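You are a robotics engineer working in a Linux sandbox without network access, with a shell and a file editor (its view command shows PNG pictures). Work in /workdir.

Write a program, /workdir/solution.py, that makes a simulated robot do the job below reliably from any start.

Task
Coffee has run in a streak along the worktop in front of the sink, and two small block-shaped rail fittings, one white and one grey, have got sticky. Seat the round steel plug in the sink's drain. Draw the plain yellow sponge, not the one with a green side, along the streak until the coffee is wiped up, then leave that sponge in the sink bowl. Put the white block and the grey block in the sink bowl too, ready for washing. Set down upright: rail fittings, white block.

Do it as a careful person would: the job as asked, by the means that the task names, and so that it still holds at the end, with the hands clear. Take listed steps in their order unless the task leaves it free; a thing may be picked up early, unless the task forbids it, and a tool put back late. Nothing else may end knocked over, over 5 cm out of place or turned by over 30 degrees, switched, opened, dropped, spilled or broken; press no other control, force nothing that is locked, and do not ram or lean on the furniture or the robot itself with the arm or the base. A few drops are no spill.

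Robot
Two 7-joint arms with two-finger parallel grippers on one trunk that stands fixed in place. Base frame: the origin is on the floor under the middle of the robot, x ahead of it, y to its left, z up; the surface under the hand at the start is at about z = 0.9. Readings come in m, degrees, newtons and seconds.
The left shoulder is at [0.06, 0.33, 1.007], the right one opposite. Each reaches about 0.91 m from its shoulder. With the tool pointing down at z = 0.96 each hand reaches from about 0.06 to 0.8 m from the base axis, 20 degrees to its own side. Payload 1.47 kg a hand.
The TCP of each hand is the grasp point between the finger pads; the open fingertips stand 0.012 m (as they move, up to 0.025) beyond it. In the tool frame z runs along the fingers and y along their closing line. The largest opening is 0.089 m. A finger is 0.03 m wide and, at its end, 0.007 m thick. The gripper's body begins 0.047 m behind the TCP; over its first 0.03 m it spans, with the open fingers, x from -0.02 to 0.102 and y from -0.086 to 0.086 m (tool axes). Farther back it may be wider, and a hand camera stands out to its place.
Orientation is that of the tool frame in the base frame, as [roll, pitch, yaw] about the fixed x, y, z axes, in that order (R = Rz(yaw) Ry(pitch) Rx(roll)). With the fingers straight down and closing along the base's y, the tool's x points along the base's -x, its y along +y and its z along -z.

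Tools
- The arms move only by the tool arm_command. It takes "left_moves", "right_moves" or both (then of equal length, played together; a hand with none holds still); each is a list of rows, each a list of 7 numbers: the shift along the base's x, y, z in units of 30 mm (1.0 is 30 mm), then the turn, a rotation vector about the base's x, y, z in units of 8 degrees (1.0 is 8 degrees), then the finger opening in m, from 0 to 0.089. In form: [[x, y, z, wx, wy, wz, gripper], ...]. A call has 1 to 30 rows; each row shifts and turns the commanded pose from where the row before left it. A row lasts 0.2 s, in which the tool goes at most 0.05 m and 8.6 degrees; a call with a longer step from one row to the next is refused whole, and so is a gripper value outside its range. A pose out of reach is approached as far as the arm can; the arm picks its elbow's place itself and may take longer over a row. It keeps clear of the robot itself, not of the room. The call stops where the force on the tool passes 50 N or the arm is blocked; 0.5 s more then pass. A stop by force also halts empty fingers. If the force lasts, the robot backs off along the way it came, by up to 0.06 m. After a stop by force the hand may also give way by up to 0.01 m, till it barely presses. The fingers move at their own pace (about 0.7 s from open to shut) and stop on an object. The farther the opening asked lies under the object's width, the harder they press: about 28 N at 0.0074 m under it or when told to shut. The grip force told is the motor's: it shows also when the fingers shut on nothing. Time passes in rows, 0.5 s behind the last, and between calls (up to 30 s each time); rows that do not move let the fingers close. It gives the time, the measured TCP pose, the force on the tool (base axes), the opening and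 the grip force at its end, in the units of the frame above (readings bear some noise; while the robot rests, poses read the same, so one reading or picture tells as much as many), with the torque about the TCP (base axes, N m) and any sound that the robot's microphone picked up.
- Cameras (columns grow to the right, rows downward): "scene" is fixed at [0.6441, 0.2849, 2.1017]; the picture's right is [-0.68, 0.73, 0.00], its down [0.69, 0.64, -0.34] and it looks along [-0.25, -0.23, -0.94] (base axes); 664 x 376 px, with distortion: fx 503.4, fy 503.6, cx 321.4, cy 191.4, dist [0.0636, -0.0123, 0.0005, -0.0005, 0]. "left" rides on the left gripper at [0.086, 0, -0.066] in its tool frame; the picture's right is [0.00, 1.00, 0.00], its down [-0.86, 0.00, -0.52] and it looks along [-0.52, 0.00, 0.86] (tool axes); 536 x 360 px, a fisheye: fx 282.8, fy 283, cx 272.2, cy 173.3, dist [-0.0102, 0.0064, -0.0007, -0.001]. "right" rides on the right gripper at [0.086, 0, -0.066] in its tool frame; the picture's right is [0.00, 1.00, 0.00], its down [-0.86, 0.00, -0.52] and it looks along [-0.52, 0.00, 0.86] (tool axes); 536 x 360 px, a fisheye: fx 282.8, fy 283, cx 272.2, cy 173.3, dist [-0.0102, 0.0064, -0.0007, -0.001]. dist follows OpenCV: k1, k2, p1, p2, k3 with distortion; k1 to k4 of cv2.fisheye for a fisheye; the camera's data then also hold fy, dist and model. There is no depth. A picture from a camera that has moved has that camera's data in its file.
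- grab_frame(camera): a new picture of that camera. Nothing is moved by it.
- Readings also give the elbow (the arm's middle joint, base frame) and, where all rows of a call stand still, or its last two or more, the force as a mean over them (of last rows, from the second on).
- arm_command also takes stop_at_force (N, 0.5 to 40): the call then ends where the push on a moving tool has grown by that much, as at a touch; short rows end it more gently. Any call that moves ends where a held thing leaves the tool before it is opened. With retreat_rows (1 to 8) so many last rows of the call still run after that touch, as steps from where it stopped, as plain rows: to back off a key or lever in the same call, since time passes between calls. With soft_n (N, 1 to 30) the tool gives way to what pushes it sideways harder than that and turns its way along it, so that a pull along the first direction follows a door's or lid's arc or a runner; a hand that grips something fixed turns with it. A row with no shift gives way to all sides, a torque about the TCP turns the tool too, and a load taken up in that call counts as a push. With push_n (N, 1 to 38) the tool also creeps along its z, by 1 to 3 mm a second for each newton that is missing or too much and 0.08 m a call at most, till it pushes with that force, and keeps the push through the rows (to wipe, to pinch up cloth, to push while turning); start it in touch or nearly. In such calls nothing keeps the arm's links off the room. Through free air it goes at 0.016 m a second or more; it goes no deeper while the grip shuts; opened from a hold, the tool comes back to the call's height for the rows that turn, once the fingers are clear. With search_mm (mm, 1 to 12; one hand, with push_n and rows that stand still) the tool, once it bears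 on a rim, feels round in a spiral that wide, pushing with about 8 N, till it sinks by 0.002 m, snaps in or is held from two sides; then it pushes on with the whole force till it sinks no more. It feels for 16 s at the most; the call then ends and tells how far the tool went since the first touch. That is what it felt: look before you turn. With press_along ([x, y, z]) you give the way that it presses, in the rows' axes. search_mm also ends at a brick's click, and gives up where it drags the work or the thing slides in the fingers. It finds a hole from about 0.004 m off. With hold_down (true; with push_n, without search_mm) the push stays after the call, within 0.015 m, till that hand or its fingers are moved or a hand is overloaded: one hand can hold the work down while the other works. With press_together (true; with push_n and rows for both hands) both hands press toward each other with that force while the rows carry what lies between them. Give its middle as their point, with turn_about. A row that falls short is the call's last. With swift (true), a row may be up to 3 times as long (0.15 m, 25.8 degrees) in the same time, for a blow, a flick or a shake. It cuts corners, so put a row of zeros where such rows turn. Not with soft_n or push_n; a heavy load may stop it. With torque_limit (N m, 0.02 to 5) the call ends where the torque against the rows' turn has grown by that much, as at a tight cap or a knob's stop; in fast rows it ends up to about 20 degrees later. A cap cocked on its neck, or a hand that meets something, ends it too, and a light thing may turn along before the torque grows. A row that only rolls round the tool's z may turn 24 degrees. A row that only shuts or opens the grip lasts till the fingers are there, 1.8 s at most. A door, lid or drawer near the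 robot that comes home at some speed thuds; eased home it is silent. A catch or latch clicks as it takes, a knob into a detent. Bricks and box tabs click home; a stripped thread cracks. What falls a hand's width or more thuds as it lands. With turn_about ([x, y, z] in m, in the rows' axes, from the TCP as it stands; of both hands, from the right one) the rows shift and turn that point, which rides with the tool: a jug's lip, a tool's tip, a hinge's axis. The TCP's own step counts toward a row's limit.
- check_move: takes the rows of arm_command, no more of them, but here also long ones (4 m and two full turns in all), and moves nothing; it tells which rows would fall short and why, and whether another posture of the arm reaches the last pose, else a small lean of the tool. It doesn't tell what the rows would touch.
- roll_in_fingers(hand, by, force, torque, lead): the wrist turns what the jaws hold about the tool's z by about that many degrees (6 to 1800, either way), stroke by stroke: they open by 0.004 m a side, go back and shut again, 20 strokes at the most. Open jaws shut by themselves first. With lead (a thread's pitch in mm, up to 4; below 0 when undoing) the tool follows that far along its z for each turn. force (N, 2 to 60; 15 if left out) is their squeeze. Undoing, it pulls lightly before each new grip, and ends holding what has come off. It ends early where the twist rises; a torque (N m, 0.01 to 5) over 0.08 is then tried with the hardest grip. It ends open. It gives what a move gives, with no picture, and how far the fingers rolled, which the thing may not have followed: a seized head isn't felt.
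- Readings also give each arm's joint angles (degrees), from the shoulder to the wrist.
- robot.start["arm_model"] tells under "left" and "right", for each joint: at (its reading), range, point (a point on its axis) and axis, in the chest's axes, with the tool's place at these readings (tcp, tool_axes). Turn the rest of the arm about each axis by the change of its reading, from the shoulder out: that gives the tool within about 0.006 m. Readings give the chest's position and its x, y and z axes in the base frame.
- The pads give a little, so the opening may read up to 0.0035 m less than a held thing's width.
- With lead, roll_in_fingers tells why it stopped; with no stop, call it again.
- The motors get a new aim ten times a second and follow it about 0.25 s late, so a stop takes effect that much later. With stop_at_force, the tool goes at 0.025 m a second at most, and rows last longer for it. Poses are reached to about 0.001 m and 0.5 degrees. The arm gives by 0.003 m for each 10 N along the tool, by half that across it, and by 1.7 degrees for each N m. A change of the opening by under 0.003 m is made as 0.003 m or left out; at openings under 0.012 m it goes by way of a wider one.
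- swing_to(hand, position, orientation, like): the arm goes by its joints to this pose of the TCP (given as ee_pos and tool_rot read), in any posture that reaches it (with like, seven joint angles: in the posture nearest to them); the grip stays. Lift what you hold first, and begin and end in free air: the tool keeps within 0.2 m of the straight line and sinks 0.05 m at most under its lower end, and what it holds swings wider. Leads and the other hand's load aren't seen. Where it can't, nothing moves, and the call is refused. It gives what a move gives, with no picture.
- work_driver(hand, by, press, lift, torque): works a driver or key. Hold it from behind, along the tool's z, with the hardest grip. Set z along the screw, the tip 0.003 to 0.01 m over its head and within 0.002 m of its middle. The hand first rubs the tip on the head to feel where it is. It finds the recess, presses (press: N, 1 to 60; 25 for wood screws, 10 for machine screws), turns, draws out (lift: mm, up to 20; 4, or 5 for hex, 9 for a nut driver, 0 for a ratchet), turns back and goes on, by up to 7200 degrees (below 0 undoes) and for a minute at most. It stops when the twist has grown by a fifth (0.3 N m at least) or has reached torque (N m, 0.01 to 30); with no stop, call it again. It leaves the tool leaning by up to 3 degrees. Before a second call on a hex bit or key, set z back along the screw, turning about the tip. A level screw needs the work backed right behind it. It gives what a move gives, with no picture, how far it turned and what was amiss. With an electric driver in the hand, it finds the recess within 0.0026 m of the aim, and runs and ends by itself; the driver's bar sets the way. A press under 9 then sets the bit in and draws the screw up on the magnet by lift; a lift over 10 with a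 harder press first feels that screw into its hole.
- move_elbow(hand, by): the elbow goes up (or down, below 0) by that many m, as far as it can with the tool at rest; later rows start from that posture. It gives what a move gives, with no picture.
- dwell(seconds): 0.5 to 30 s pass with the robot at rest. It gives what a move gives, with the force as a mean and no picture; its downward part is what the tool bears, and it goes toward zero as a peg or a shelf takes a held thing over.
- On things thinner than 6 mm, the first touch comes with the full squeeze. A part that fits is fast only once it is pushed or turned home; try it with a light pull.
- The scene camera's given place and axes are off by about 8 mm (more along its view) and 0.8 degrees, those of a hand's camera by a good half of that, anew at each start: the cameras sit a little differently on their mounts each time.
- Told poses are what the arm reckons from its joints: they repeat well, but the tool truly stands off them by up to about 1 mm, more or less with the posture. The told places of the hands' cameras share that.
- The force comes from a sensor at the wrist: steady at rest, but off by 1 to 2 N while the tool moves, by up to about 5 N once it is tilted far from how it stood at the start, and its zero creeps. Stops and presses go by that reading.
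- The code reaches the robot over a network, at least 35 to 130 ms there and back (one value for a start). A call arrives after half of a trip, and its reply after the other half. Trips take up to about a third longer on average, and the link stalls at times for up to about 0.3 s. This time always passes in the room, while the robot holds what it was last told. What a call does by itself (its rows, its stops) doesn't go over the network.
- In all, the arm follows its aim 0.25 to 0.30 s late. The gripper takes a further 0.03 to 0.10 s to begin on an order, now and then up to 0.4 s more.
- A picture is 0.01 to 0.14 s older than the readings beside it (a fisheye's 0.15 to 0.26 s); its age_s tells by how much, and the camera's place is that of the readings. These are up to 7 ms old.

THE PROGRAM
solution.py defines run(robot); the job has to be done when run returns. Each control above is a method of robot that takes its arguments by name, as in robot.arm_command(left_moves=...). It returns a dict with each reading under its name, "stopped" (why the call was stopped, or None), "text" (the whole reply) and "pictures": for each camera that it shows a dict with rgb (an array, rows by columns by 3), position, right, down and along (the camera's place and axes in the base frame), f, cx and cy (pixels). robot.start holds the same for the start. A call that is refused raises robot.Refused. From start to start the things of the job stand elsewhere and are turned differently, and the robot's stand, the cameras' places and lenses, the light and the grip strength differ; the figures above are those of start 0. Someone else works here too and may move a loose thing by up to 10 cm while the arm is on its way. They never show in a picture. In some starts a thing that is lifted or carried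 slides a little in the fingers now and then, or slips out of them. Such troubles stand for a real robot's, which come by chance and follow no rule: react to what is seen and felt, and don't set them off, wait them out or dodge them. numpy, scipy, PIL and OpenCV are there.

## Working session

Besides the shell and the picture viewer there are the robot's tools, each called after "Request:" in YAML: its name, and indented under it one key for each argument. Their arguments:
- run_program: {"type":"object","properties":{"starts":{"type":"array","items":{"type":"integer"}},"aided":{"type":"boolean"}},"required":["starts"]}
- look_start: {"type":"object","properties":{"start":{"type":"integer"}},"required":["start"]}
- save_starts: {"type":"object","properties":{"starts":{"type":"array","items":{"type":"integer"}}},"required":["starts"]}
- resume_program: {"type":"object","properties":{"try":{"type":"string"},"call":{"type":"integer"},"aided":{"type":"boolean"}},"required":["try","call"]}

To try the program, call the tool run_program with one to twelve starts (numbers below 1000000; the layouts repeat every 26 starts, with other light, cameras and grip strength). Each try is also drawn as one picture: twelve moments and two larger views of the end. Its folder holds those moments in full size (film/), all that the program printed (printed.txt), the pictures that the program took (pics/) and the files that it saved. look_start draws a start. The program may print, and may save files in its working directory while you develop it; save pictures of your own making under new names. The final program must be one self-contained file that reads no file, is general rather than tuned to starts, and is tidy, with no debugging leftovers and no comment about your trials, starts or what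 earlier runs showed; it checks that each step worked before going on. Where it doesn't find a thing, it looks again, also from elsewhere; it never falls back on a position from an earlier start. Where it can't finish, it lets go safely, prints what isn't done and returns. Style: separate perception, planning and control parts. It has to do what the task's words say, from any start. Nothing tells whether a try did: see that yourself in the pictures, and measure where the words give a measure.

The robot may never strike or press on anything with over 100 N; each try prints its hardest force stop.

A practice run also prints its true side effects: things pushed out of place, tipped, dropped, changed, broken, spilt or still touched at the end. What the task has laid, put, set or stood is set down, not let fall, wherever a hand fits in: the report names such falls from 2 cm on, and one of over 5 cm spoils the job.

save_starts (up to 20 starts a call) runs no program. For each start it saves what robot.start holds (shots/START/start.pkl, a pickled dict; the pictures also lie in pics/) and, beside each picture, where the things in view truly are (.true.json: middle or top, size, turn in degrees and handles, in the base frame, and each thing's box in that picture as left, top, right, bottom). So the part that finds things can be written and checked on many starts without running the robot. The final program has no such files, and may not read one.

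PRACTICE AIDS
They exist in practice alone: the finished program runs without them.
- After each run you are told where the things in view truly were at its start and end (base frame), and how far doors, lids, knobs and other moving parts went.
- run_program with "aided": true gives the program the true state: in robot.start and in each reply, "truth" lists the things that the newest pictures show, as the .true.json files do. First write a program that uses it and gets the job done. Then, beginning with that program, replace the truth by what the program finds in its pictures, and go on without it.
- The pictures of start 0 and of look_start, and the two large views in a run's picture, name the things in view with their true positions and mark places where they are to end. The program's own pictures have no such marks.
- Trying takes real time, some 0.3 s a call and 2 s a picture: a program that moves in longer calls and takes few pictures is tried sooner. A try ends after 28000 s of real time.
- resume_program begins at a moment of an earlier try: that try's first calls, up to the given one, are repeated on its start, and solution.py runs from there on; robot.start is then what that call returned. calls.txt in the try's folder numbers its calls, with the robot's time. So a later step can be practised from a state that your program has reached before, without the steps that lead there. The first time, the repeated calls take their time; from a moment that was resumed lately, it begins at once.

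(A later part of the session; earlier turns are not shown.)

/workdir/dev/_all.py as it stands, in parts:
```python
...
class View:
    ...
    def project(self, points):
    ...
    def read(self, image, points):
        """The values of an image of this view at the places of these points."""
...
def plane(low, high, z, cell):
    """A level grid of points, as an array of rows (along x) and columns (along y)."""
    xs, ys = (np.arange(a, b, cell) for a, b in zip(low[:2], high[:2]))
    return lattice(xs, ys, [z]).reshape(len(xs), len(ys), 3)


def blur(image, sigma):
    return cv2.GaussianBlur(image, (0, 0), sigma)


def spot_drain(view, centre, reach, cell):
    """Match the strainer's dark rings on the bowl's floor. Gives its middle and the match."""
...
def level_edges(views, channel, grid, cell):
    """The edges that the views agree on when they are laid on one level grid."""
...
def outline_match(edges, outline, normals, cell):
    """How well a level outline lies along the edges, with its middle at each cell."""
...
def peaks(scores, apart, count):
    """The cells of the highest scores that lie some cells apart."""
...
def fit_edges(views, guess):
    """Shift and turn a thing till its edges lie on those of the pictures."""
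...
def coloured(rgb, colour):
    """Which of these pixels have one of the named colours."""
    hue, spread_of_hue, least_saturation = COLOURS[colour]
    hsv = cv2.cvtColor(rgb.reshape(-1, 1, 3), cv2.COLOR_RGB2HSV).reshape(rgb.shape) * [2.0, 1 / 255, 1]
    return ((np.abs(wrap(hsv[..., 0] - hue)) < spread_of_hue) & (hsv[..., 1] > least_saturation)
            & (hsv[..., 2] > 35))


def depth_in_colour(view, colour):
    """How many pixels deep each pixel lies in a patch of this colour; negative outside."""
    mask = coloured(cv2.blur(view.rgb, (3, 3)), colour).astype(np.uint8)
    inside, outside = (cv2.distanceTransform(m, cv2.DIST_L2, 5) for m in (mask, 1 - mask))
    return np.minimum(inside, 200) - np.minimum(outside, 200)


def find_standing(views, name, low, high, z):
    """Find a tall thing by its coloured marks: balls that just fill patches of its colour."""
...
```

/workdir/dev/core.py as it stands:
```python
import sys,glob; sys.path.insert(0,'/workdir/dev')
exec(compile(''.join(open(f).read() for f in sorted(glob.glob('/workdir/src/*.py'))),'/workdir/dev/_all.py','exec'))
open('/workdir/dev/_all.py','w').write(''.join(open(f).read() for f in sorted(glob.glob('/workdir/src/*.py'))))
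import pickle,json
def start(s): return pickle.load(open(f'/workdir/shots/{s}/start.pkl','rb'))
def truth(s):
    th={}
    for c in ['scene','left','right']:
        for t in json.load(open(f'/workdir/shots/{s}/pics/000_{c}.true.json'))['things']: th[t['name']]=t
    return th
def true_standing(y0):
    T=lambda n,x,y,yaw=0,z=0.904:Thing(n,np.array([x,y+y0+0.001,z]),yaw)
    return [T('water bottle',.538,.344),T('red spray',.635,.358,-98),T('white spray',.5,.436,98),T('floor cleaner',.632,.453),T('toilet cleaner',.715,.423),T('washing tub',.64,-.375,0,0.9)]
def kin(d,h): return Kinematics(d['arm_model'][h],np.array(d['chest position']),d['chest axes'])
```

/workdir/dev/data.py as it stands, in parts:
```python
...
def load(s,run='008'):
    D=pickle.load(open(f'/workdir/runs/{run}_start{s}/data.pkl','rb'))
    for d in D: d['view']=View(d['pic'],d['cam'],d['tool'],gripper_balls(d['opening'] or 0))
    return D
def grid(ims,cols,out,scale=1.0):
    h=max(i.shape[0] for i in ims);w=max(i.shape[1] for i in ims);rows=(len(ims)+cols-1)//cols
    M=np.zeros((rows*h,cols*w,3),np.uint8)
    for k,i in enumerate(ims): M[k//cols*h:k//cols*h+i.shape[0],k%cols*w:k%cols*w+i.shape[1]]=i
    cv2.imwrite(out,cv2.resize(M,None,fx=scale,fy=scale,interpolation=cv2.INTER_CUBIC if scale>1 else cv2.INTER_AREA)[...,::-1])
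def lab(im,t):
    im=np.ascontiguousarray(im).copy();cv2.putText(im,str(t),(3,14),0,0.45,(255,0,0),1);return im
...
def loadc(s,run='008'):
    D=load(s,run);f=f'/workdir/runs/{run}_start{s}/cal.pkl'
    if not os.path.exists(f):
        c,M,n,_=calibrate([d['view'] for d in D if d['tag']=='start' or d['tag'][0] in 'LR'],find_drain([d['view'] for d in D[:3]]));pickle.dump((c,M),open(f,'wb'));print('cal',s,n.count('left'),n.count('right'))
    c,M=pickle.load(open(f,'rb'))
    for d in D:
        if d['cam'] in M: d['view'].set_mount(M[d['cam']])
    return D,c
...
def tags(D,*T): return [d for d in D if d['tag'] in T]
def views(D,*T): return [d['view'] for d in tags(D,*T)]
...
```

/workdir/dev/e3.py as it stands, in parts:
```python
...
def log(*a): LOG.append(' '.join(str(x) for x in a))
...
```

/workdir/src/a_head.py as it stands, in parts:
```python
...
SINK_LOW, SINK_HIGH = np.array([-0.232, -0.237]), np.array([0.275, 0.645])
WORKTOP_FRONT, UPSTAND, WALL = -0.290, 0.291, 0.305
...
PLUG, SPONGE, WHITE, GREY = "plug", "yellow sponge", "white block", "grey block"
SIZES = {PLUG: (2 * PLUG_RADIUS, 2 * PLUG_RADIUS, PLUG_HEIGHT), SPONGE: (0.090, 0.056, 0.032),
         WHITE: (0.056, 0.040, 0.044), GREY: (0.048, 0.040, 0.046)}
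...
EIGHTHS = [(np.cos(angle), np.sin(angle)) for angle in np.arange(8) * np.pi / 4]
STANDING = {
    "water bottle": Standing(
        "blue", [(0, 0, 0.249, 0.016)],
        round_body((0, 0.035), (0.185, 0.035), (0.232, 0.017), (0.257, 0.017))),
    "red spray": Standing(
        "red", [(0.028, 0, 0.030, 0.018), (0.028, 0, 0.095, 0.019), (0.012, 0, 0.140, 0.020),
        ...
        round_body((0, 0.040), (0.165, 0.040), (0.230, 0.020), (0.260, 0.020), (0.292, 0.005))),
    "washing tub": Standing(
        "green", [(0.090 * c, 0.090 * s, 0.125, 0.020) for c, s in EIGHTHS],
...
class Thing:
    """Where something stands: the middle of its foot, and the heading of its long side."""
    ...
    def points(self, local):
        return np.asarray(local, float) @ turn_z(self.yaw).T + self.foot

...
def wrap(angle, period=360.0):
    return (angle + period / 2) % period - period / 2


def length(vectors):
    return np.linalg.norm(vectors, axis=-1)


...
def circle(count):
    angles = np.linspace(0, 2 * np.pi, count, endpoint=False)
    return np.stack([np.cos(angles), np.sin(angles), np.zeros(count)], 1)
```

View /workdir/start0/pics/000_scene.png

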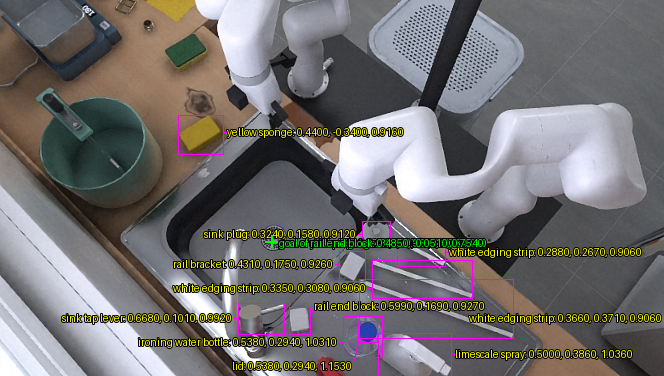

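```bash
cd /workdir/dev && cat > t5.py <<'EOF'
from data import *
ims=[]
for s in (28,29,32,33,37,38):
    D,c=loadc(s)
    g=plane(np.array([0.17,c[1]-0.27]),np.array([0.29,c[1]+0.05]),0.9,0.0008)
    for d in tags(D,'R3','wiped'):
        v=d['view'];im=v.read(v.rgb,g)[::-1,::-1];ims.append(lab(im,f"{s} {d['tag']}"))
grid(ims,4,'m1.png')
EOF
OMP_NUM_THREADS=1 python3 t5.py
```

```text
(no output)
```

View /workdir/dev/m1.png

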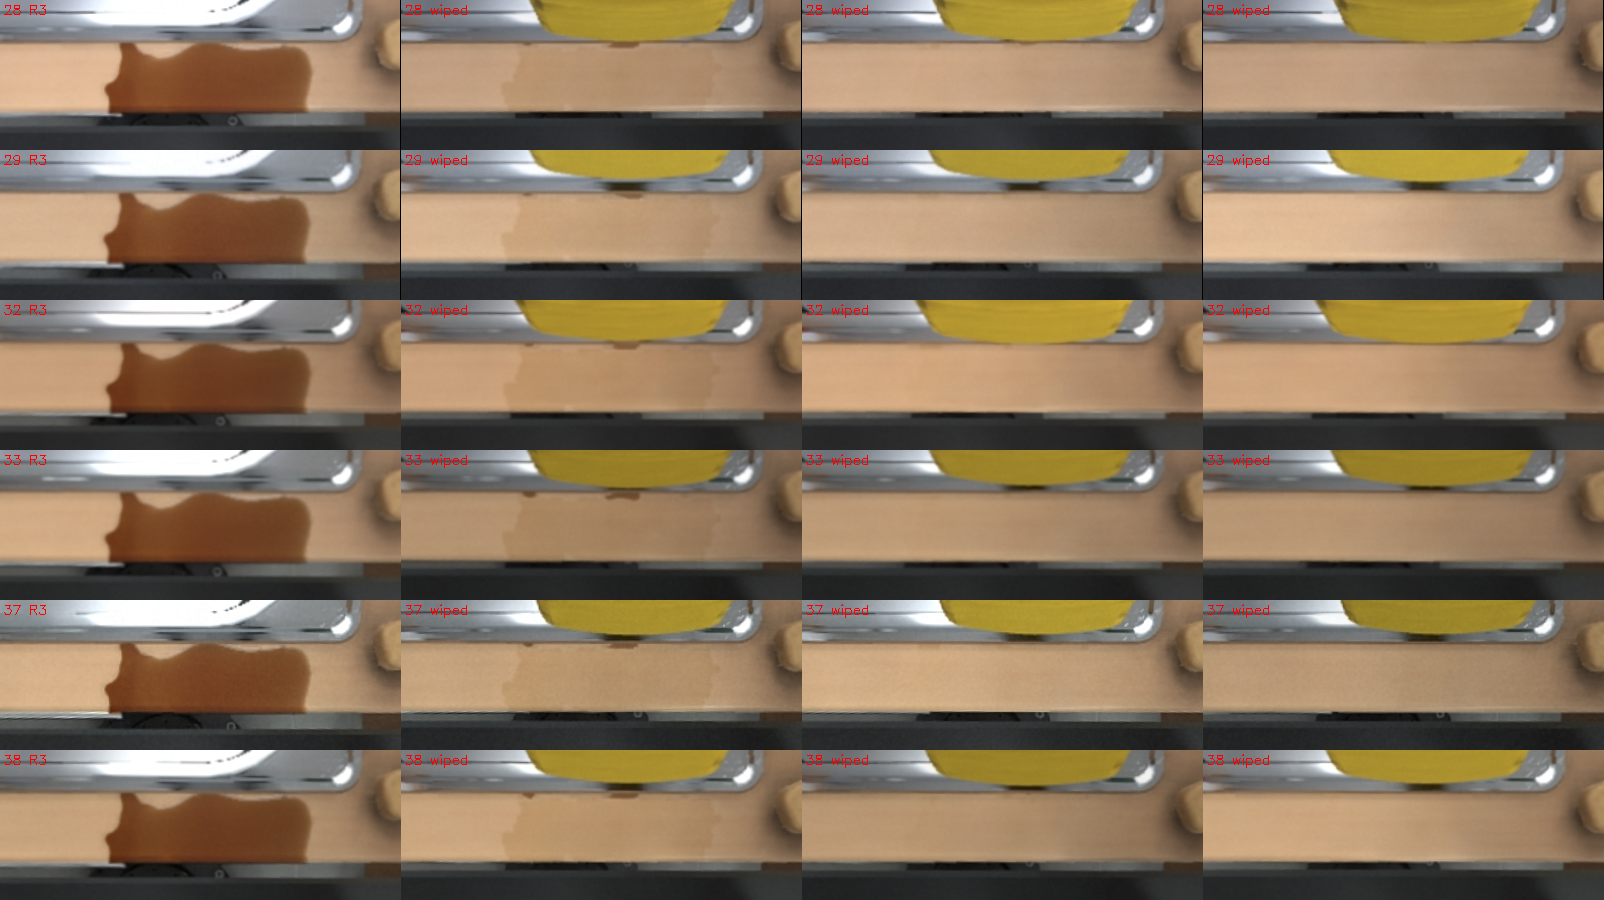

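```bash
cd /workdir/dev && cat > t5.py <<'EOF'
from data import *
ims=[]
for s in (28,29,32,33,37,38,41,43,46,51):
    D,c=loadc(s)
    g=plane(c[:2]+[WORKTOP_FRONT+0.004,-0.235],c[:2]+[SINK_LOW[0]-0.002,0.06],0.9,0.001)
    for d in tags(D,'R3','wiped'):
        v=d['view'];im=blur(v.read(v.rgb.astype(np.float32),g),1.0);l=np.log(im+5);b=l[...,0]-l[...,2]
        base=np.percentile(b,20)
        x=b-base
        print(s,d['tag'],'base %.2f'%base,np.round(np.percentile(x,[50,75,90,99,99.9]),2),end=' | ')
        ims.append(lab(cv2.applyColorMap(np.clip((x+0.1)*500,0,255).astype(np.uint8),cv2.COLORMAP_JET)[::-1,::-1,::-1],f"{s} {d['tag']}"))
    print()
grid(ims,4,'m1.png',1.2)
EOF
OMP_NUM_THREADS=1 python3 t5.py
```

```text
28 R3 base 0.38 [0.21 0.63 0.7  0.85 0.9 ] | 28 wiped base 0.38 [0.03 0.08 0.09 0.1  0.11] | 28 wiped base 0.38 [0.01 0.02 0.03 0.04 0.05] | 28 wiped base 0.37 [0.01 0.02 0.03 0.04 0.05] | 
29 R3 base 0.38 [0.16 0.62 0.69 0.84 0.89] | 29 wiped base 0.38 [0.04 0.07 0.09 0.1  0.1 ] | 29 wiped base 0.37 [0.01 0.03 0.04 0.04 0.05] | 29 wiped base 0.36 [0.01 0.02 0.04 0.05 0.06] | 
32 R3 base 0.46 [0.14 0.63 0.71 0.86 0.91] | 32 wiped base 0.47 [0.03 0.08 0.09 0.11 0.11] | 32 wiped base 0.46 [0.01 0.02 0.03 0.04 0.05] | 32 wiped base 0.46 [0.01 0.02 0.03 0.04 0.04] | 
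33 R3 base 0.44 [0.17 0.64 0.71 0.86 0.91] | 33 wiped base 0.44 [0.02 0.07 0.09 0.11 0.12] | 33 wiped base 0.43 [0.01 0.02 0.03 0.04 0.05] | 33 wiped base 0.43 [0.02 0.02 0.03 0.04 0.04] | 
37 R3 base 0.43 [0.21 0.64 0.7  0.85 0.92] | 37 wiped base 0.43 [0.03 0.08 0.09 0.11 0.11] | 37 wiped base 0.42 [0.01 0.03 0.03 0.04 0.05] | 37 wiped base 0.42 [0.01 0.02 0.03 0.04 0.05] | 
38 R3 base 0.45 [0.22 0.63 0.7  0.87 0.92] | 38 wiped base 0.45 [0.03 0.07 0.09 0.1  0.11] | 38 wiped base 0.44 [0.01 0.03 0.04 0.05 0.05] | 38 wiped base 0.43 [0.01 0.02 0.03 0.05 0.05] | 
41 R3 base 0.41 [0.14 0.65 0.7  0.84 0.91] | 41 wiped base 0.41 [0.03 0.08 0.09 0.11 0.25] | 41 wiped base 0.41 [0.01 0.03 0.03 0.05 0.07] | 41 wiped base 0.40 [0.01 0.02 0.04 0.05 0.05] | 
43 R3 base 0.48 [0.13 0.68 0.76 0.93 0.99] | 43 wiped base 0.48 [0.03 0.08 0.1  0.12 0.12] | 43 wiped base 0.48 [0.02 0.03 0.04 0.05 0.05] | 43 wiped base 0.47 [0.01 0.02 0.03 0.04 0.08] | 
46 R3 base 0.41 [0.19 0.58 0.7  0.89 0.95] | 46 wiped base 0.41 [0.03 0.07 0.09 0.1  0.11] | 46 wiped base 0.40 [0.01 0.02 0.03 0.04 0.06] | 46 wiped base 0.40 [0.01 0.02 0.03 0.04 0.04] | 
51 R3 base 0.35 [0.19 0.65 0.7  0.84 0.89] | 51 wiped base 0.35 [0.03 0.08 0.09 0.1  0.11] | 51 wiped base 0.34 [0.01 0.02 0.03 0.04 0.05] | 51 wiped base 0.34 [0.01 0.02 0.03 0.04 0.05] | 
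```

View /workdir/dev/m1.png

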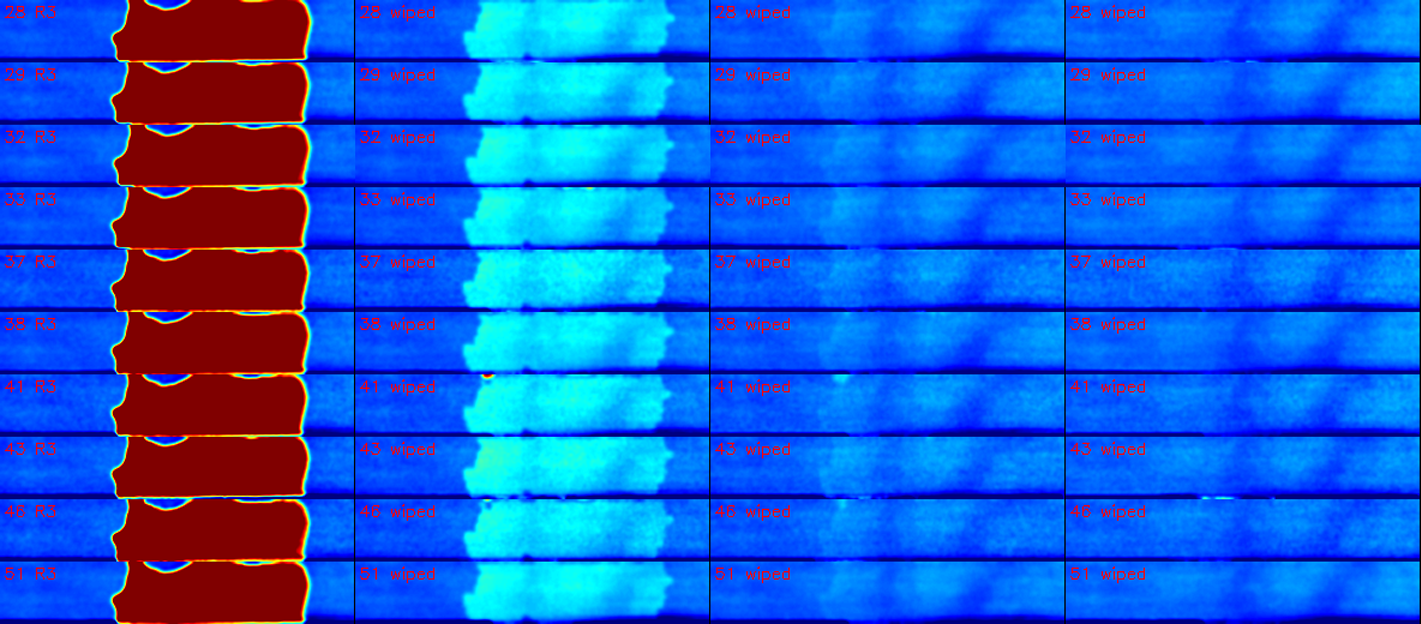

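```bash
cd /workdir/dev && cat t4.py; python3 - <<'EOF'
from data import *
D,c=loadc(69,'009')
print(c)
for n,t in D[-1]['truth'].items(): print(n,{k:v for k,v in t.items() if k not in('name','box','corners')})
grid([lab(d['view'].rgb,d['tag']) for d in D if d['tag'] in ('L0','L1','L2','L3','L4','L5','R2','R3','R4')],3,'m1.png')
EOF
```

```text
from data import *
for s in SS:
    D=load(s);E=[d for d in D if d['tag']=='at rail end block'][-1]
    dr=np.array(E['truth']['sink drain']['top']);B=gripper_balls(E['opening']);p=E['tool']
    C=B[:,:3]@tool_axes(p).T+p[:3];out=[]
    for i,(r,pts) in enumerate(TAP):
        pts=np.array(pts)+[dr[0],dr[1],BOARD_Z];d=np.min([tube_distance(C,a,b,r) for a,b in zip(pts,pts[1:])],0)-B[:,3];k=d.argmin()
        if d[k]<0.012: out.append('tap%d %.0f ball%s at%s'%(i,d[k]*1000,np.round(B[k,:3]*1000).astype(int),np.round((C[k]-[dr[0],dr[1],BOARD_Z])*1000).astype(int)))
    print(s,np.round(p[3:]),round(E['opening'],3),' | '.join(out))
[ 0.48480442 -0.05143846  0.754     ]
sink plug {'centre': [0.315, 0.158, 0.912], 'size': [0.068, 0.068, 0.017], 'yaw': 13.0, 'tilt': 0, 'foot_top_z': [0.904, 0.921]}
sink drain {'top': [0.485, -0.051, 0.754], 'size': [0.024, 0.024], 'yaw': -90.0}
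yellow sponge {'centre': [0.44, -0.34, 0.916], 'top_z': 0.932}
sink bowl {'top': [0.485, -0.051, 0.754], 'size': [0.3, 0.34], 'yaw': -90.0}
rail bracket {'centre': [0.468, 0.186, 0.926], 'size': [0.056, 0.04, 0.044], 'yaw': -58.0, 'tilt': 0, 'foot_top_z': [0.904, 0.948]}
rail end block {'centre': [0.589, 0.212, 0.927], 'size': [0.048, 0.04, 0.046], 'yaw': 13.0, 'tilt': 0, 'foot_top_z': [0.904, 0.95]}
lid {'centre': [0.538, 0.294, 1.153], 'size': [0.033, 0.033, 0.016], 'yaw': -76.0, 'tilt': 0, 'foot_top_z': [1.145, 1.161]}
ironing water bottle {'centre': [0.538, 0.294, 1.031], 'size': [0.07, 0.07, 0.254], 'yaw': -76.0, 'tilt': 0, 'foot_top_z': [0.904, 1.158]}
degreaser spray trigger {'centre': [0.631, 0.277, 1.099], 'handles': [[0.63, 0.271, 1.089]], 'moves': 'turns', 'axis': [0.99, -0.14, 0.0], 'pivot': [0.631, 0.282, 1.114], 'now': -0.0, 'shut_open': [0.0, 24.0]}
white edging strip {'centre': [0.335, 0.308, 0.906], 'size': [0.238, 0.01, 0.004], 'yaw': -66.0, 'tilt': 0, 'foot_top_z': [0.904, 0.908]}
limescale spray trigger {'centre': [0.495, 0.422, 1.129], 'handles': [[0.494, 0.428, 1.119]], 'moves': 'turns', 'axis': [-0.99, -0.14, 0.0], 'pivot': [0.496, 0.416, 1.148], 'now': -0.0, 'shut_open': [0.0, 24.0]}
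nail brush {'centre': [0.26, -0.34, 0.917], 'size': [0.095, 0.036, 0.034], 'yaw': -75.0, 'tilt': 0, 'foot_top_z': [0.9, 0.934]}
limescale spray {'centre': [0.5, 0.386, 1.036], 'size': [0.106, 0.055, 0.264], 'yaw': -82.0, 'tilt': 0, 'foot_top_z': [0.904, 1.168]}
sink tap lever {'centre': [0.668, 0.101, 0.992], 'handles': [[0.617, 0.123, 0.997]], 'moves': 'turns', 'axis': [0.45, 0.52, -0.72], 'pivot': [0.679, 0.11, 0.978], 'now': -0.0, 'shut_open': [0.0, 60.0]}
scouring cream bottle {'centre': [0.585, 0.467, 0.981], 'size': [0.048, 0.043, 0.154], 'yaw': -90.0, 'tilt': 0, 'foot_top_z': [0.904, 1.058]}
crank washer crank {'centre': [0.64, -0.451, 1.057], 'handles': [[0.64, -0.485, 1.157]], 'moves': 'turns', 'axis': [0.0, 0.0, 1.0], 'pivot': [0.64, -0.43, 1.1], 'now': 0.0, 'shut_open': [0.0, 360.0]}
crank washer {'centre': [0.64, -0.437, 1.007], 'size': [0.243, 0.219, 0.215], 'yaw': -90.0, 'tilt': 0, 'foot_top_z': [0.9, 1.115]}
sponge {'centre': [0.3, -0.55, 0.916], 'top_z': 0.932}
floor cleaner bottle {'centre': [0.632, 0.403, 1.037], 'size': [0.083, 0.058, 0.266], 'yaw': -85.0, 'tilt': 0, 'foot_top_z': [0.904, 1.17]}
degreaser spray {'centre': [0.635, 0.308, 1.018], 'size': [0.092, 0.048, 0.228], 'yaw': 82.0, 'tilt': 0, 'foot_top_z': [0.904, 1.132]}
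tap aerator {'centre': [0.31, -0.7, 0.908], 'size': [0.024, 0.024, 0.016], 'yaw': -90.0, 'tilt': 0, 'foot_top_z': [0.9, 0.916]}
ultrasonic bath time button {'centre': [0.402, -0.75, 0.946], 'handles': [[0.402, -0.75, 0.949]], 'moves': 'slides', 'axis': [0.0, 0.0, -1.0], 'now': -0.0, 'shut_open': [0.0, 0.003]}
white sink drawer {'centre': [0.348, 0.008, 0.614], 'handles': [[0.19, 0.01, 0.77]], 'moves': 'slides', 'axis': [-1.0, 0.0, 0.0], 'now': 0.0, 'shut_open': [0.0, 0.33]}
```

View /workdir/dev/m1.png

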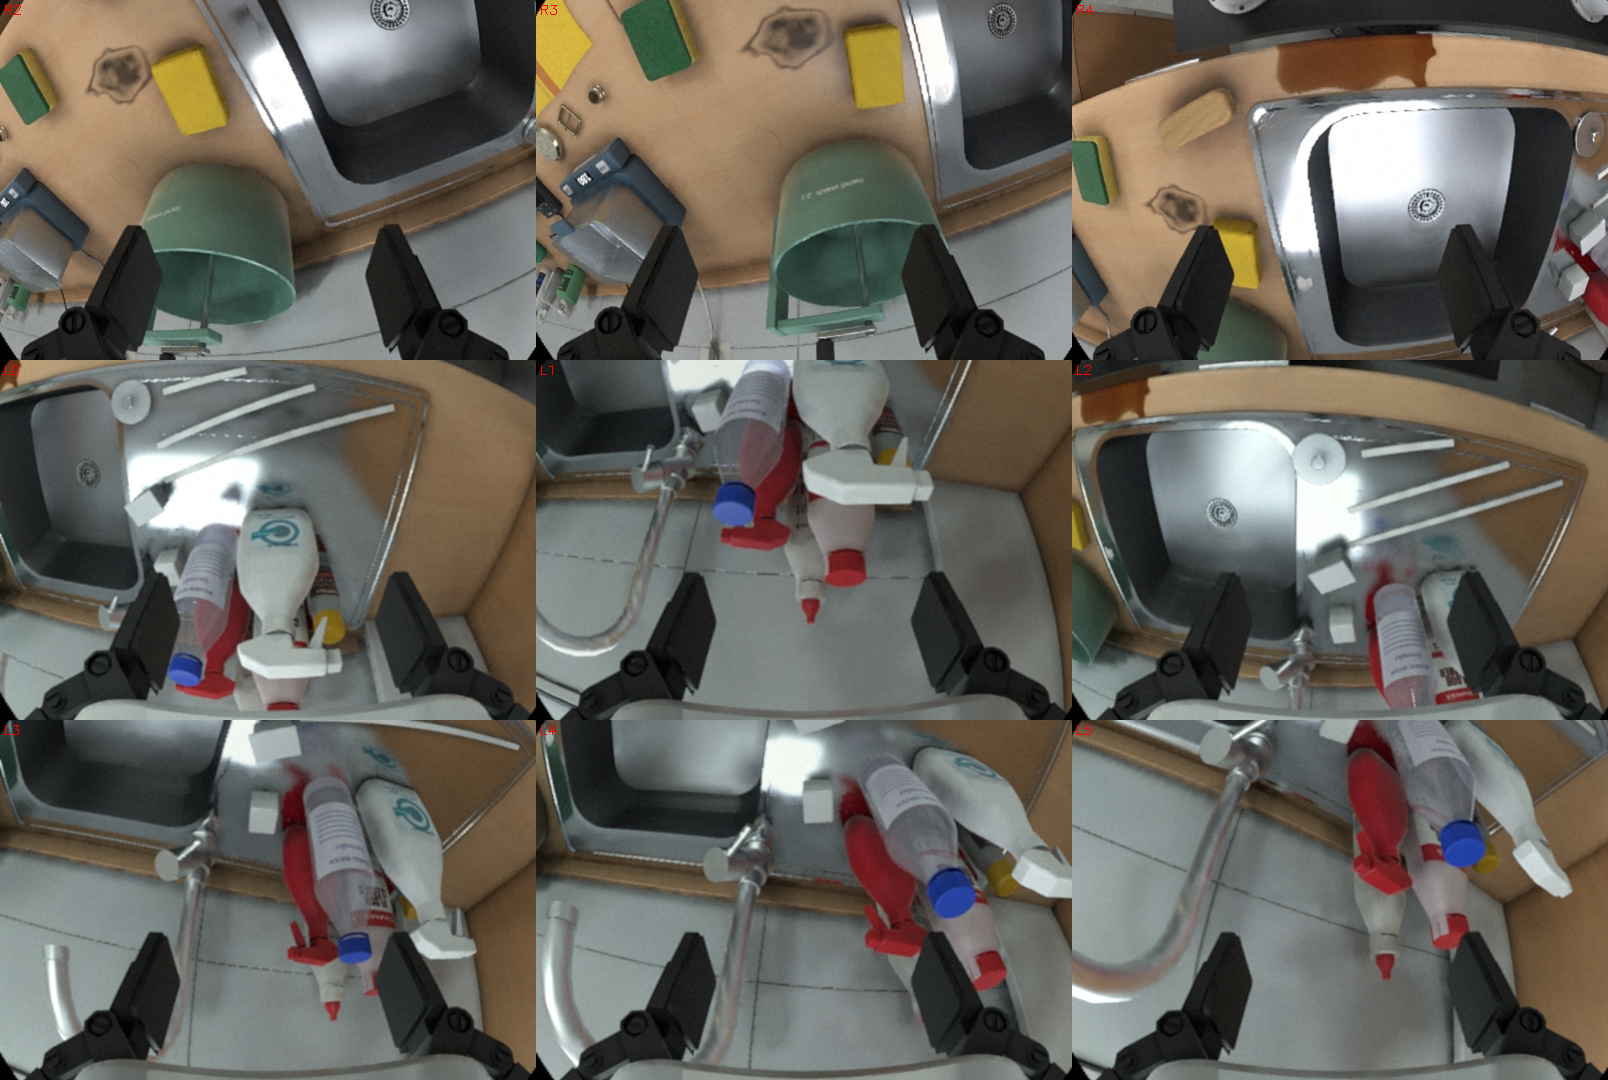

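```bash
cd /workdir/dev && cat > t6.py <<'EOF'
from data import *
from scipy.optimize import minimize
sets=[loadc(s,'009') for s in (69,73,77)]
def ev(name,marks,pose,vs):
    tot=0
    for (D,c),V in zip(sets,vs):
        T=Thing(name,np.array([pose[0],pose[1]+c[1]+0.001,pose[3]]),pose[2]);C=T.points(marks[:,:3]);t=0;w=1
        for v,dep in V:
            sp=v.read(dep,C)*length(C-v.position)/v.focal[0]-marks[:,3];seen=v.read(v.clear,C)
            t=t+seen*np.exp(-(np.where(sp>0,.4,1)*sp/.007)**2/2);w=w+seen
        tot=tot+t/w
    return tot/3
for name,pose,side in (('floor cleaner',(.632,.453,0,.904),'L'),('white spray',(.5,.436,98,.904),'L'),('toilet cleaner',(.715,.42,0,.904),'L')):
    sh=STANDING[name];vs=[[(d['view'],depth_in_colour(d['view'],sh.colour)) for d in D if d['tag'][0]==side and d['tag'][1] in '0123456'] for D,c in sets]
    M=np.array(sh.marks,float);print(name,np.round(ev(name,M,pose,vs),2))
    if name=='white spray':
        f=lambda x:-ev(name,np.column_stack([M[:,:3]*[x[3],1,1]+x[:3]*.01,M[:,3]]),pose,vs).mean()
        r=minimize(f,[0,0,0,1],method='Nelder-Mead',options=dict(initial_simplex=np.array([0,0,0,1])+np.vstack([np.zeros(4),np.diag([.4,.4,.4,.1])])));print(r.x,r.fun)
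    else:
        for m in M:
            for rad in (m[3],m[3]-.002,m[3]+.002):
                f=lambda x:-ev(name,np.array([[*(m[:3]+x*.01),rad]]),pose,vs).mean()
                r=minimize(f,[0,0,0],method='Nelder-Mead',options=dict(initial_simplex=np.vstack([np.zeros(3),np.eye(3)*.5])));print(rad,np.round(m[:3]+r.x*.01,4),r.fun)
D,c=sets[0];ims=[]
for d in D:
    if d['tag'] in('R2','R3','R4'):
        v=d['view'];im=v.rgb.copy();im[coloured(cv2.blur(v.rgb,(3,3)),'green')]//=2
        for z,r in((0,.095),(0.145,.11)):
            for q in v.project(circle(60)*r+[.64,c[1]-.374,.9+z]): cv2.circle(im,tuple(int(x) for x in q),1,(255,0,0),-1)
        ims.append(im)
    if d['tag'] in('L0','L3','L4'):
        v=d['view'];im=v.rgb.copy();im[coloured(cv2.blur(v.rgb,(3,3)),'teal')]=(255,0,255)
        T=Thing('',np.array([.5,.437+c[1],.904]),98)
        for q in v.project(T.points(np.array(STANDING['white spray'].marks)[:,:3])): cv2.circle(im,tuple(int(x) for x in q),1,(0,255,0),-1)
        ims.append(im)
grid(ims,3,'m1.png')
EOF
OMP_NUM_THREADS=1 python3 t6.py
```

```text
floor cleaner [0.25]
0.018 [-0.011   0.0006  0.2518] -0.5392801705318236
0.016 [-0.0109  0.0009  0.2515] -0.6389972470768011
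0.019999999999999997 [-0.0107  0.0008  0.2521] -0.4257208502950722
white spray [0.32 0.5  0.51 0.52 0.61 0.6  0.53 0.39 0.57 0.63]
[-1.09379761  0.35840337  0.72099376  0.1221301 ] -0.5706774759677682
toilet cleaner [0.67 0.65]
0.01 [1.000e-04 2.100e-03 2.706e-01] -0.7056404750345601
0.008 [0.0006 0.0024 0.2715] -0.7405676648685006
0.012 [1.000e-04 1.900e-03 2.699e-01] -0.6271391611209779
0.005 [-0.0017  0.0015  0.2875] -0.7205409296955695
0.003 [-0.0017  0.0013  0.2875] -0.7482086189252305
0.007 [-0.0009  0.0021  0.2872] -0.640448231571935
```

View /workdir/dev/m1.png

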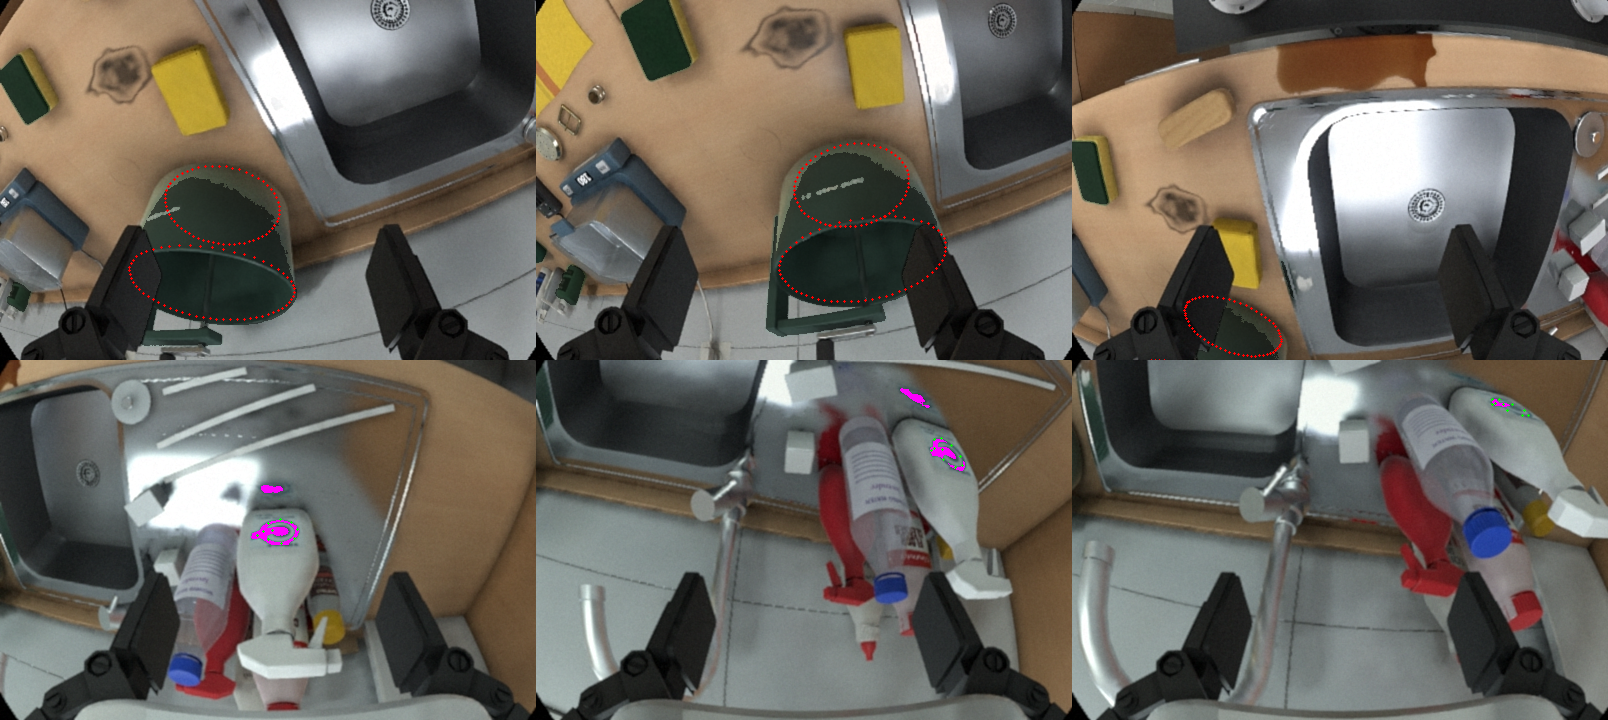

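```bash
cd /workdir/dev && cat > t6.py <<'EOF'
from data import *
import time
sets=[loadc(s,'009') for s in (69,73,77)]
def test(name,marks,pose,side,low,high):
    if marks is not None: STANDING[name]=replace(STANDING[name],marks=marks)
    out=[]
    for D,c in sets:
        V=[d['view'] for d in D if d['tag'] in side];t0=time.time()
        T=find_standing(V,name,c[:2]+low,c[:2]+high,pose[3])
        out.append((np.round((T.foot[:2]-[pose[0],pose[1]+c[1]+.001])*1000).astype(int).tolist(),round(wrap(T.yaw-pose[2])),round(float(T.score),2),round(time.time()-t0,1)))
    print(name,out)
L=['L%d'%i for i in range(7)];R=['R2','R3','R4']
far=[(np.cos(a),np.sin(a)) for a in np.radians(np.arange(-90,91,30))]
for m in ([(0.102*c,0.102*s,0.137,0.008) for c,s in far],[(0.105*c,0.105*s,0.140,0.005) for c,s in far]+[(-0.06,0,0.03,0.02)],
          [(0.100*c,0.100*s,0.135,0.008) for c,s in far]+[(0,s*0.08,0.07,0.015) for s in(-1,1)]):
    test('washing tub',m,(.64,-.375,0,.9),R,[-0.1,-0.6],[0.25,-0.25])
test('floor cleaner',[(0,0,0.2515,0.016)],(.621,.454,0,.904),L,[-0.15,0.2],[0.27,0.62])
test('toilet cleaner',[(0,0,0.271,0.009),(0,0,0.287,0.004)],(.715,.422,0,.904),L,[-0.15,0.2],[0.27,0.62])
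test('white spray',None,(.5,.436,98,.904),L,[-0.15,0.2],[0.27,0.62])
for y,dx in((0.026,0),(0.028,-0.003),(0.027,-0.002)):
  test('white spray',[(dx+0.006+0.021*c,y-0.003*c*c,0.067+0.028*s,0.0015) for c,s in EIGHTHS]+[(dx-0.023,y-0.003,0.074,0.004),(dx-0.005,y,0.067,0.004),(dx+0.006,y,0.067,0.006)],(.5,.436,98,.904),L,[-0.15,0.2],[0.27,0.62])
EOF
OMP_NUM_THREADS=1 python3 t6.py
```

```text
washing tub [([31, -13], 0, 0.6, 0.1), ([35, -10], 0, 0.58, 0.0), ([34, -8], 0, 0.6, 0.1)]
washing tub [([33, -15], 0, 0.57, 0.1), ([37, -20], 0, 0.56, 0.0), ([31, -11], 0, 0.56, 0.1)]
washing tub [([37, -12], 0, 0.55, 0.1), ([40, -19], 0, 0.54, 0.0), ([35, -9], 0, 0.57, 0.0)]
floor cleaner [([-1, -1], 0, 0.56, 0.1), ([0, -3], 0, 0.74, 0.1), ([1, 4], 0, 0.69, 0.1)]
toilet cleaner [([-1, 0], 0, 0.67, 0.1), ([0, -1], 0, 0.77, 0.1), ([1, 2], 0, 0.75, 0.1)]
white spray [([0, -6], -9, 0.56, 0.9), ([1, -7], -13, 0.55, 0.8), ([-1, -3], -10, 0.54, 0.9)]
white spray [([-1, -8], -11, 0.55, 0.8), ([2, -8], -8, 0.54, 0.9), ([-1, -6], -11, 0.54, 0.9)]
white spray [([3, -9], -17, 0.55, 0.8), ([4, -5], -8, 0.54, 1.0), ([1, -4], -12, 0.54, 0.9)]
white spray [([2, -10], -17, 0.55, 0.8), ([3, -6], -8, 0.54, 1.0), ([0, -4], -11, 0.54, 0.8)]
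```

```bash
cd /workdir/dev && cat > t6b.py <<'EOF'
exec(open('t6.py').read().split("far=")[0])
def depth_in_colour(view, colour):
    mask = coloured(cv2.blur(view.rgb, (3, 3)), colour).astype(np.uint8)
    filled = cv2.morphologyEx(mask, cv2.MORPH_CLOSE, np.ones((K,K))) | (view.clear < 0.5)
    inside, outside = (cv2.distanceTransform(m, cv2.DIST_L2, 5) for m in (filled, 1 - mask))
    return np.where(filled & (view.clear>0.5), np.minimum(inside, 200), -np.minimum(outside, 200))
import core;core.depth_in_colour=depth_in_colour
for K in (7,):
  for m in ([(0,0,0.085,0.085)],[(0,0,0.10,0.09)],[(0,0,0.10,0.08)],[(0.05*c,0.05*s,0.10,0.045) for c,s in EIGHTHS[::2]],[(0,s*0.06,0.11,0.045) for s in (-1,1)]+[(-0.04,0,0.05,0.035)]):
    test('washing tub',m,(.64,-.375,0,.9),R,[-0.1,-0.6],[0.25,-0.25])
# rim by edges
for D,c in sets:
    V=[d['view'] for d in D if d['tag'] in R];cell=0.002;t0=time.time()
    g=plane(c[:2]+[-0.2,-0.7],c[:2]+[0.35,-0.15],.9+.145,cell)
    for ch in (shade,lambda v:np.log((v.rgb[...,1].astype(np.float32)+20)/(v.rgb[...,0]+20.0).astype(np.float32))):
        E=blur(level_edges(V,ch,g,cell),0.7);sc=outline_match(E,circle(120)*0.109,circle(120),cell)
        print([(np.round((g[p][:2]-[.64,c[1]-.374])*1000).tolist(),round(float(sc[p]),2)) for p in peaks(sc,10,3)],time.time()-t0)
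EOF
OMP_NUM_THREADS=1 python3 t6b.py
```

```text
washing tub [([19, -45], 0, 0.67, 0.0), ([15, -52], 0, 0.67, 0.0), ([53, 2], 0, 0.67, 0.0)]
washing tub [([-11, 13], 0, 0.67, 0.0), ([-30, 4], 0, 0.67, 0.0), ([-11, 15], 0, 0.67, 0.0)]
washing tub [([28, 14], 0, 0.67, 0.0), ([-15, -35], 0, 0.67, 0.0), ([-20, -33], 0, 0.67, 0.0)]
washing tub [([96, -30], 0, 0.5, 0.0), ([93, -20], 0, 0.5, 0.0), ([92, -19], 0, 0.5, 0.0)]
washing tub [([-35, -6], 0, 0.62, 0.0), ([-37, -6], 0, 0.62, 0.0), ([-40, -4], 0, 0.57, 0.0)]
[([7.0, -8.0], 0.36), ([-187.0, -156.0], 0.2), ([27.0, -12.0], 0.19)] 0.0428166389465332
[([19.0, -12.0], 0.23), ([-129.0, -182.0], 0.14), ([-3.0, -14.0], 0.14)] 0.0791466236114502
[([11.0, -10.0], 0.43), ([13.0, -32.0], 0.2), ([-155.0, -172.0], 0.19)] 0.036772727966308594
[([19.0, -8.0], 0.25), ([-129.0, -190.0], 0.14), ([19.0, -30.0], 0.14)] 0.07336878776550293
[([7.0, -8.0], 0.37), ([-187.0, -160.0], 0.21), ([7.0, -30.0], 0.19)] 0.03660130500793457
[([17.0, -8.0], 0.25), ([-131.0, -180.0], 0.15), ([-183.0, -218.0], 0.13)] 0.07327556610107422
```

```bash
cd /workdir/dev && cat > t6b.py <<'EOF'
exec(open('t6.py').read().split("far=")[0])
cell=0.002
for h in (0.140,0.145,0.150,0.155):
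  for r in (0.105,0.107,0.109):
    o=[]
    for D,c in sets:
        V=[d['view'] for d in D if d['tag'] in R]
        g=plane(c[:2]+[-0.1,-0.6],c[:2]+[0.35,-0.2],.9+h,cell)
        E=blur(level_edges(V,shade,g,cell),0.7);sc=outline_match(E,circle(120)*r,circle(120),cell)
        P=peaks(sc,10,2);o.append((np.round((g[P[0]][:2]-[.64,c[1]-.379])*1000).tolist(),[round(float(sc[p]),2) for p in P]))
    print(h,r,o)
for s in SS:
    D,c=loadc(s);o=[]
    for d in tags(D,'above sink plug','put sink plug','end0','end1','L5'):
        v=d['view'];sp,m=spot_drain(v,c,(0.01,0.01),0.0005);o.append('%s %.2f'%(d['tag'][:4],m))
    T=tt(D[-1],'sink plug');V=views(D,'put sink plug','end0','end1')
    f=fit_edges(V,Thing(PLUG,c,0,SIZES[PLUG]));f1=fit_edges(V[:1],Thing(PLUG,c,0,SIZES[PLUG]));f0=fit_edges(views(D,'L5','L6'),Thing(PLUG,c,0,SIZES[PLUG]))
    print(s,o,'true off',np.round((T.foot-np.array(D[0]['truth']['sink drain']['top']))[:2]*1000),'fit',np.round((f.foot-c)[:2]*1000,1),round(f.score,2),np.round((f1.foot-c)[:2]*1000,1),round(f1.score,2),'empty',round(f0.score,2))
EOF
OMP_NUM_THREADS=1 python3 t6b.py
```

```text
0.14 0.105 [([7.0, -7.0], [0.31, 0.24]), ([9.0, -9.0], [0.32, 0.25]), ([7.0, -5.0], [0.3, 0.28])]
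0.14 0.107 [([9.0, -5.0], [0.32, 0.26]), ([11.0, -9.0], [0.33, 0.25]), ([9.0, -7.0], [0.32, 0.28])]
0.14 0.109 [([11.0, -7.0], [0.33, 0.27]), ([15.0, -11.0], [0.34, 0.24]), ([11.0, -7.0], [0.34, 0.28])]
0.145 0.105 [([1.0, -1.0], [0.31, 0.26]), ([3.0, -5.0], [0.32, 0.25]), ([-1.0, -3.0], [0.31, 0.28])]
0.145 0.107 [([3.0, -3.0], [0.33, 0.26]), ([5.0, -7.0], [0.34, 0.24]), ([1.0, -3.0], [0.33, 0.28])]
0.145 0.109 [([7.0, -3.0], [0.36, 0.19]), ([11.0, -5.0], [0.43, 0.2]), ([7.0, -3.0], [0.37, 0.19])]
0.15 0.105 [([-11.0, 5.0], [0.3, 0.26]), ([-3.0, -5.0], [0.34, 0.22]), ([-7.0, -1.0], [0.3, 0.25])]
0.15 0.107 [([-1.0, -1.0], [0.38, 0.17]), ([1.0, -1.0], [0.46, 0.19]), ([-1.0, -1.0], [0.4, 0.17])]
0.15 0.109 [([1.0, 1.0], [0.52, 0.18]), ([3.0, -1.0], [0.56, 0.18]), ([-1.0, -1.0], [0.54, 0.16])]
0.155 0.105 [([-11.0, 5.0], [0.37, 0.19]), ([-9.0, 3.0], [0.43, 0.17]), ([-11.0, 1.0], [0.39, 0.16])]
0.155 0.107 [([-9.0, 5.0], [0.51, 0.17]), ([-7.0, 3.0], [0.55, 0.17]), ([-9.0, 3.0], [0.52, 0.16])]
0.155 0.109 [([-7.0, 5.0], [0.55, 0.17]), ([-5.0, 3.0], [0.56, 0.17]), ([-9.0, 3.0], [0.56, 0.15])]
28 ['L5 0.65', 'abov 0.16', 'put  0.35', 'end0 0.39', 'end1 0.37'] true off [ 1. -1.] fit [0.5 0.4] 0.7 [0.5 0.4] 0.74 empty 0.61
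29 ['L5 0.65', 'abov 0.17', 'put  0.29', 'end0 0.31', 'end1 0.37'] true off [ 2. -2.] fit [ 3.5 -1.4] 0.67 [ 2.4 -1.4] 0.79 empty 0.6
31 ['L5 0.65', 'abov 0.18', 'put  0.28'] true off [ 1. -2.] fit [ 2.3 -0.6] 0.79 [ 2.3 -0.6] 0.79 empty 0.6
32 ['L5 0.64', 'abov 0.16', 'put  0.31', 'end0 0.33', 'end1 0.40'] true off [ 3. -4.] fit [ 2.9 -2.3] 0.75 [ 2.9 -3.4] 0.78 empty 0.59
33 ['L5 0.65', 'abov 0.17', 'put  0.23', 'end0 0.29', 'end1 0.37'] true off [ 2. -2.] fit [ 1.9 -1.5] 0.71 [ 1.8 -1.8] 0.8 empty 0.61
37 ['L5 0.67', 'abov 0.19', 'put  0.26', 'end0 0.30', 'end1 0.38'] true off [ 2. -2.] fit [ 2.  -0.7] 0.68 [ 0.8 -0.9] 0.79 empty 0.57
38 ['L5 0.66', 'abov 0.16', 'put  0.27', 'end0 0.29', 'end1 0.36'] true off [ 2. -2.] fit [ 1.9 -0.4] 0.72 [ 2.1 -0.7] 0.83 empty 0.6
41 ['L5 0.65', 'abov 0.17', 'put  0.29', 'end0 0.35', 'end1 0.39'] true off [ 1. -1.] fit [1.2 0.3] 0.71 [ 1.7 -0.6] 0.8 empty 0.57
43 ['L5 0.64', 'abov 0.17', 'put  0.27', 'end0 0.24', 'end1 0.33'] true off [ 3. -3.] fit [ 5.6 -2.8] 0.71 [ 5.2 -1.7] 0.81 empty 0.61
46 ['L5 0.66', 'abov 0.17', 'put  0.25', 'end0 0.29', 'end1 0.34'] true off [ 1. -2.] fit [ 1.7 -0.6] 0.71 [ 1.8 -1.1] 0.79 empty 0.59
47 ['L5 0.65', 'abov 0.21', 'put  0.38'] true off [ 3. -3.] fit [-1.2  1.2] 0.55 [-1.2  1.2] 0.55 empty 0.61
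51 ['L5 0.65', 'abov 0.18', 'put  0.28', 'end0 0.31', 'end1 0.42'] true off [ 3. -3.] fit [ 3.9 -1.8] 0.71 [ 3.8 -1.9] 0.82 empty 0.65
```

```bash
cd /workdir/dev && cat t2.py t3.py | cut -c1-260; cat ../runs/008_start28/calls.txt | sed -n '1,6p' | cut -c1-200; python3 - <<'EOF'
import pickle
d=pickle.load(open('/workdir/shots/0/start.pkl','rb'));print(list(d.keys()));print(list(d['pictures']['left'].keys()))
EOF
grep -h MOVED ../runs/008_*/log.txt | cut -c1-150
```

```text
from core import *
exec(open('e3.py').read().split('def true_standing')[0])
for s in (0,2,21):
  d=start(s);dr=np.array(truth(s)['sink drain']['top']);W=Workspace(dr,true_standing(dr[1]));D=np.r_[dr,0,0,0];B=gripper_balls(.089)
  for h,S,park in(('left',LEFT_SURVEY,[.3,.4,1.22,10,0,0]),('right',RIGHT_SURVEY,[.3,-.45,1.17,-10,0,0])):
    K=kin(d,h);P=Planner(K,W);q=K.rest;p=np.r_[K.tcp,0,0,0];o=[]
    for g in [np.array(park)]+[D+v for v in S]:
        r=P.route(q,p,g,B)
        if r is None: o.append('none');continue
        q,p=r.joints,g;o.append('%d/%d'%(r.clearance.min()*1000,K.room_in_joints(q)))
    print(s,h,*o)
from data import *
import time
for s,run in[(77,'009'),(73,'009'),(69,'009'),(29,'008'),(43,'008'),(33,'008')]:
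    D,dr=loadc(s,run);tr=np.array(D[0]['truth']['sink drain']['top']);o=[];t0=time.time()
    for T in true_standing(tr[1]):
        if T.name=='washing tub': f=find_standing(views(D,'R2','R3','R4')+[D[1]['view']],T.name,dr[:2]+[-.2,-.7],dr[:2]+[.3,-.25],.9)
        else: f=find_standing(views(D,*['L%d'%i for i in range(7 if run=='009' else 5)]),T.name,dr[:2]+[-.22,.18],dr[:2]+[.29,.66],.904)
        o.append('%s %.0f %.0f %.0f s%.2f'%(T.name[:3],*(f.foot-T.foot)[:2]*1000,wrap(f.yaw-T.yaw),f.score))
    print(s,np.round((dr-tr)[:2]*1000,1),' | '.join(o),'%.1f'%(time.time()-t0))
1 2.2 s arm_command
2 5.0 s arm_command
3 6.1 s dwell
4 6.2 s grab_frame
5 9.4 s arm_command
6 10.5 s dwell
['stopped', 'text', 'time', 'left_ee_pos', 'left_tool_rot', 'left_force', 'left_torque', 'left_opening', 'left_finger_force', 'left_joint angles', 'left_elbow', 'right_ee_pos', 'right_tool_rot', 'right_force', 'right_torque', 'right_opening', 'right_finger_force', 'right_joint angles', 'right_elbow', 'chest position', 'chest axes', 'pictures', 'arm_model']
['position', 'right', 'down', 'along', 'f', 'cx', 'cy', 'fy', 'dist', 'model', 'age_s', 'rgb']
  MOVED wiped 113.7 nail brush [ 0.26  -0.34   0.917] [ 0.255 -0.339  0.917] -68.0 0
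  MOVED entry rail bracket 166.4 rail bracket [0.468 0.186 0.926] [0.532 0.176 0.926] -58.0 0
  MOVED entry rail end block 206.9 rail end block [0.617 0.158 0.927] [0.676 0.191 0.927] -62.0 0
```

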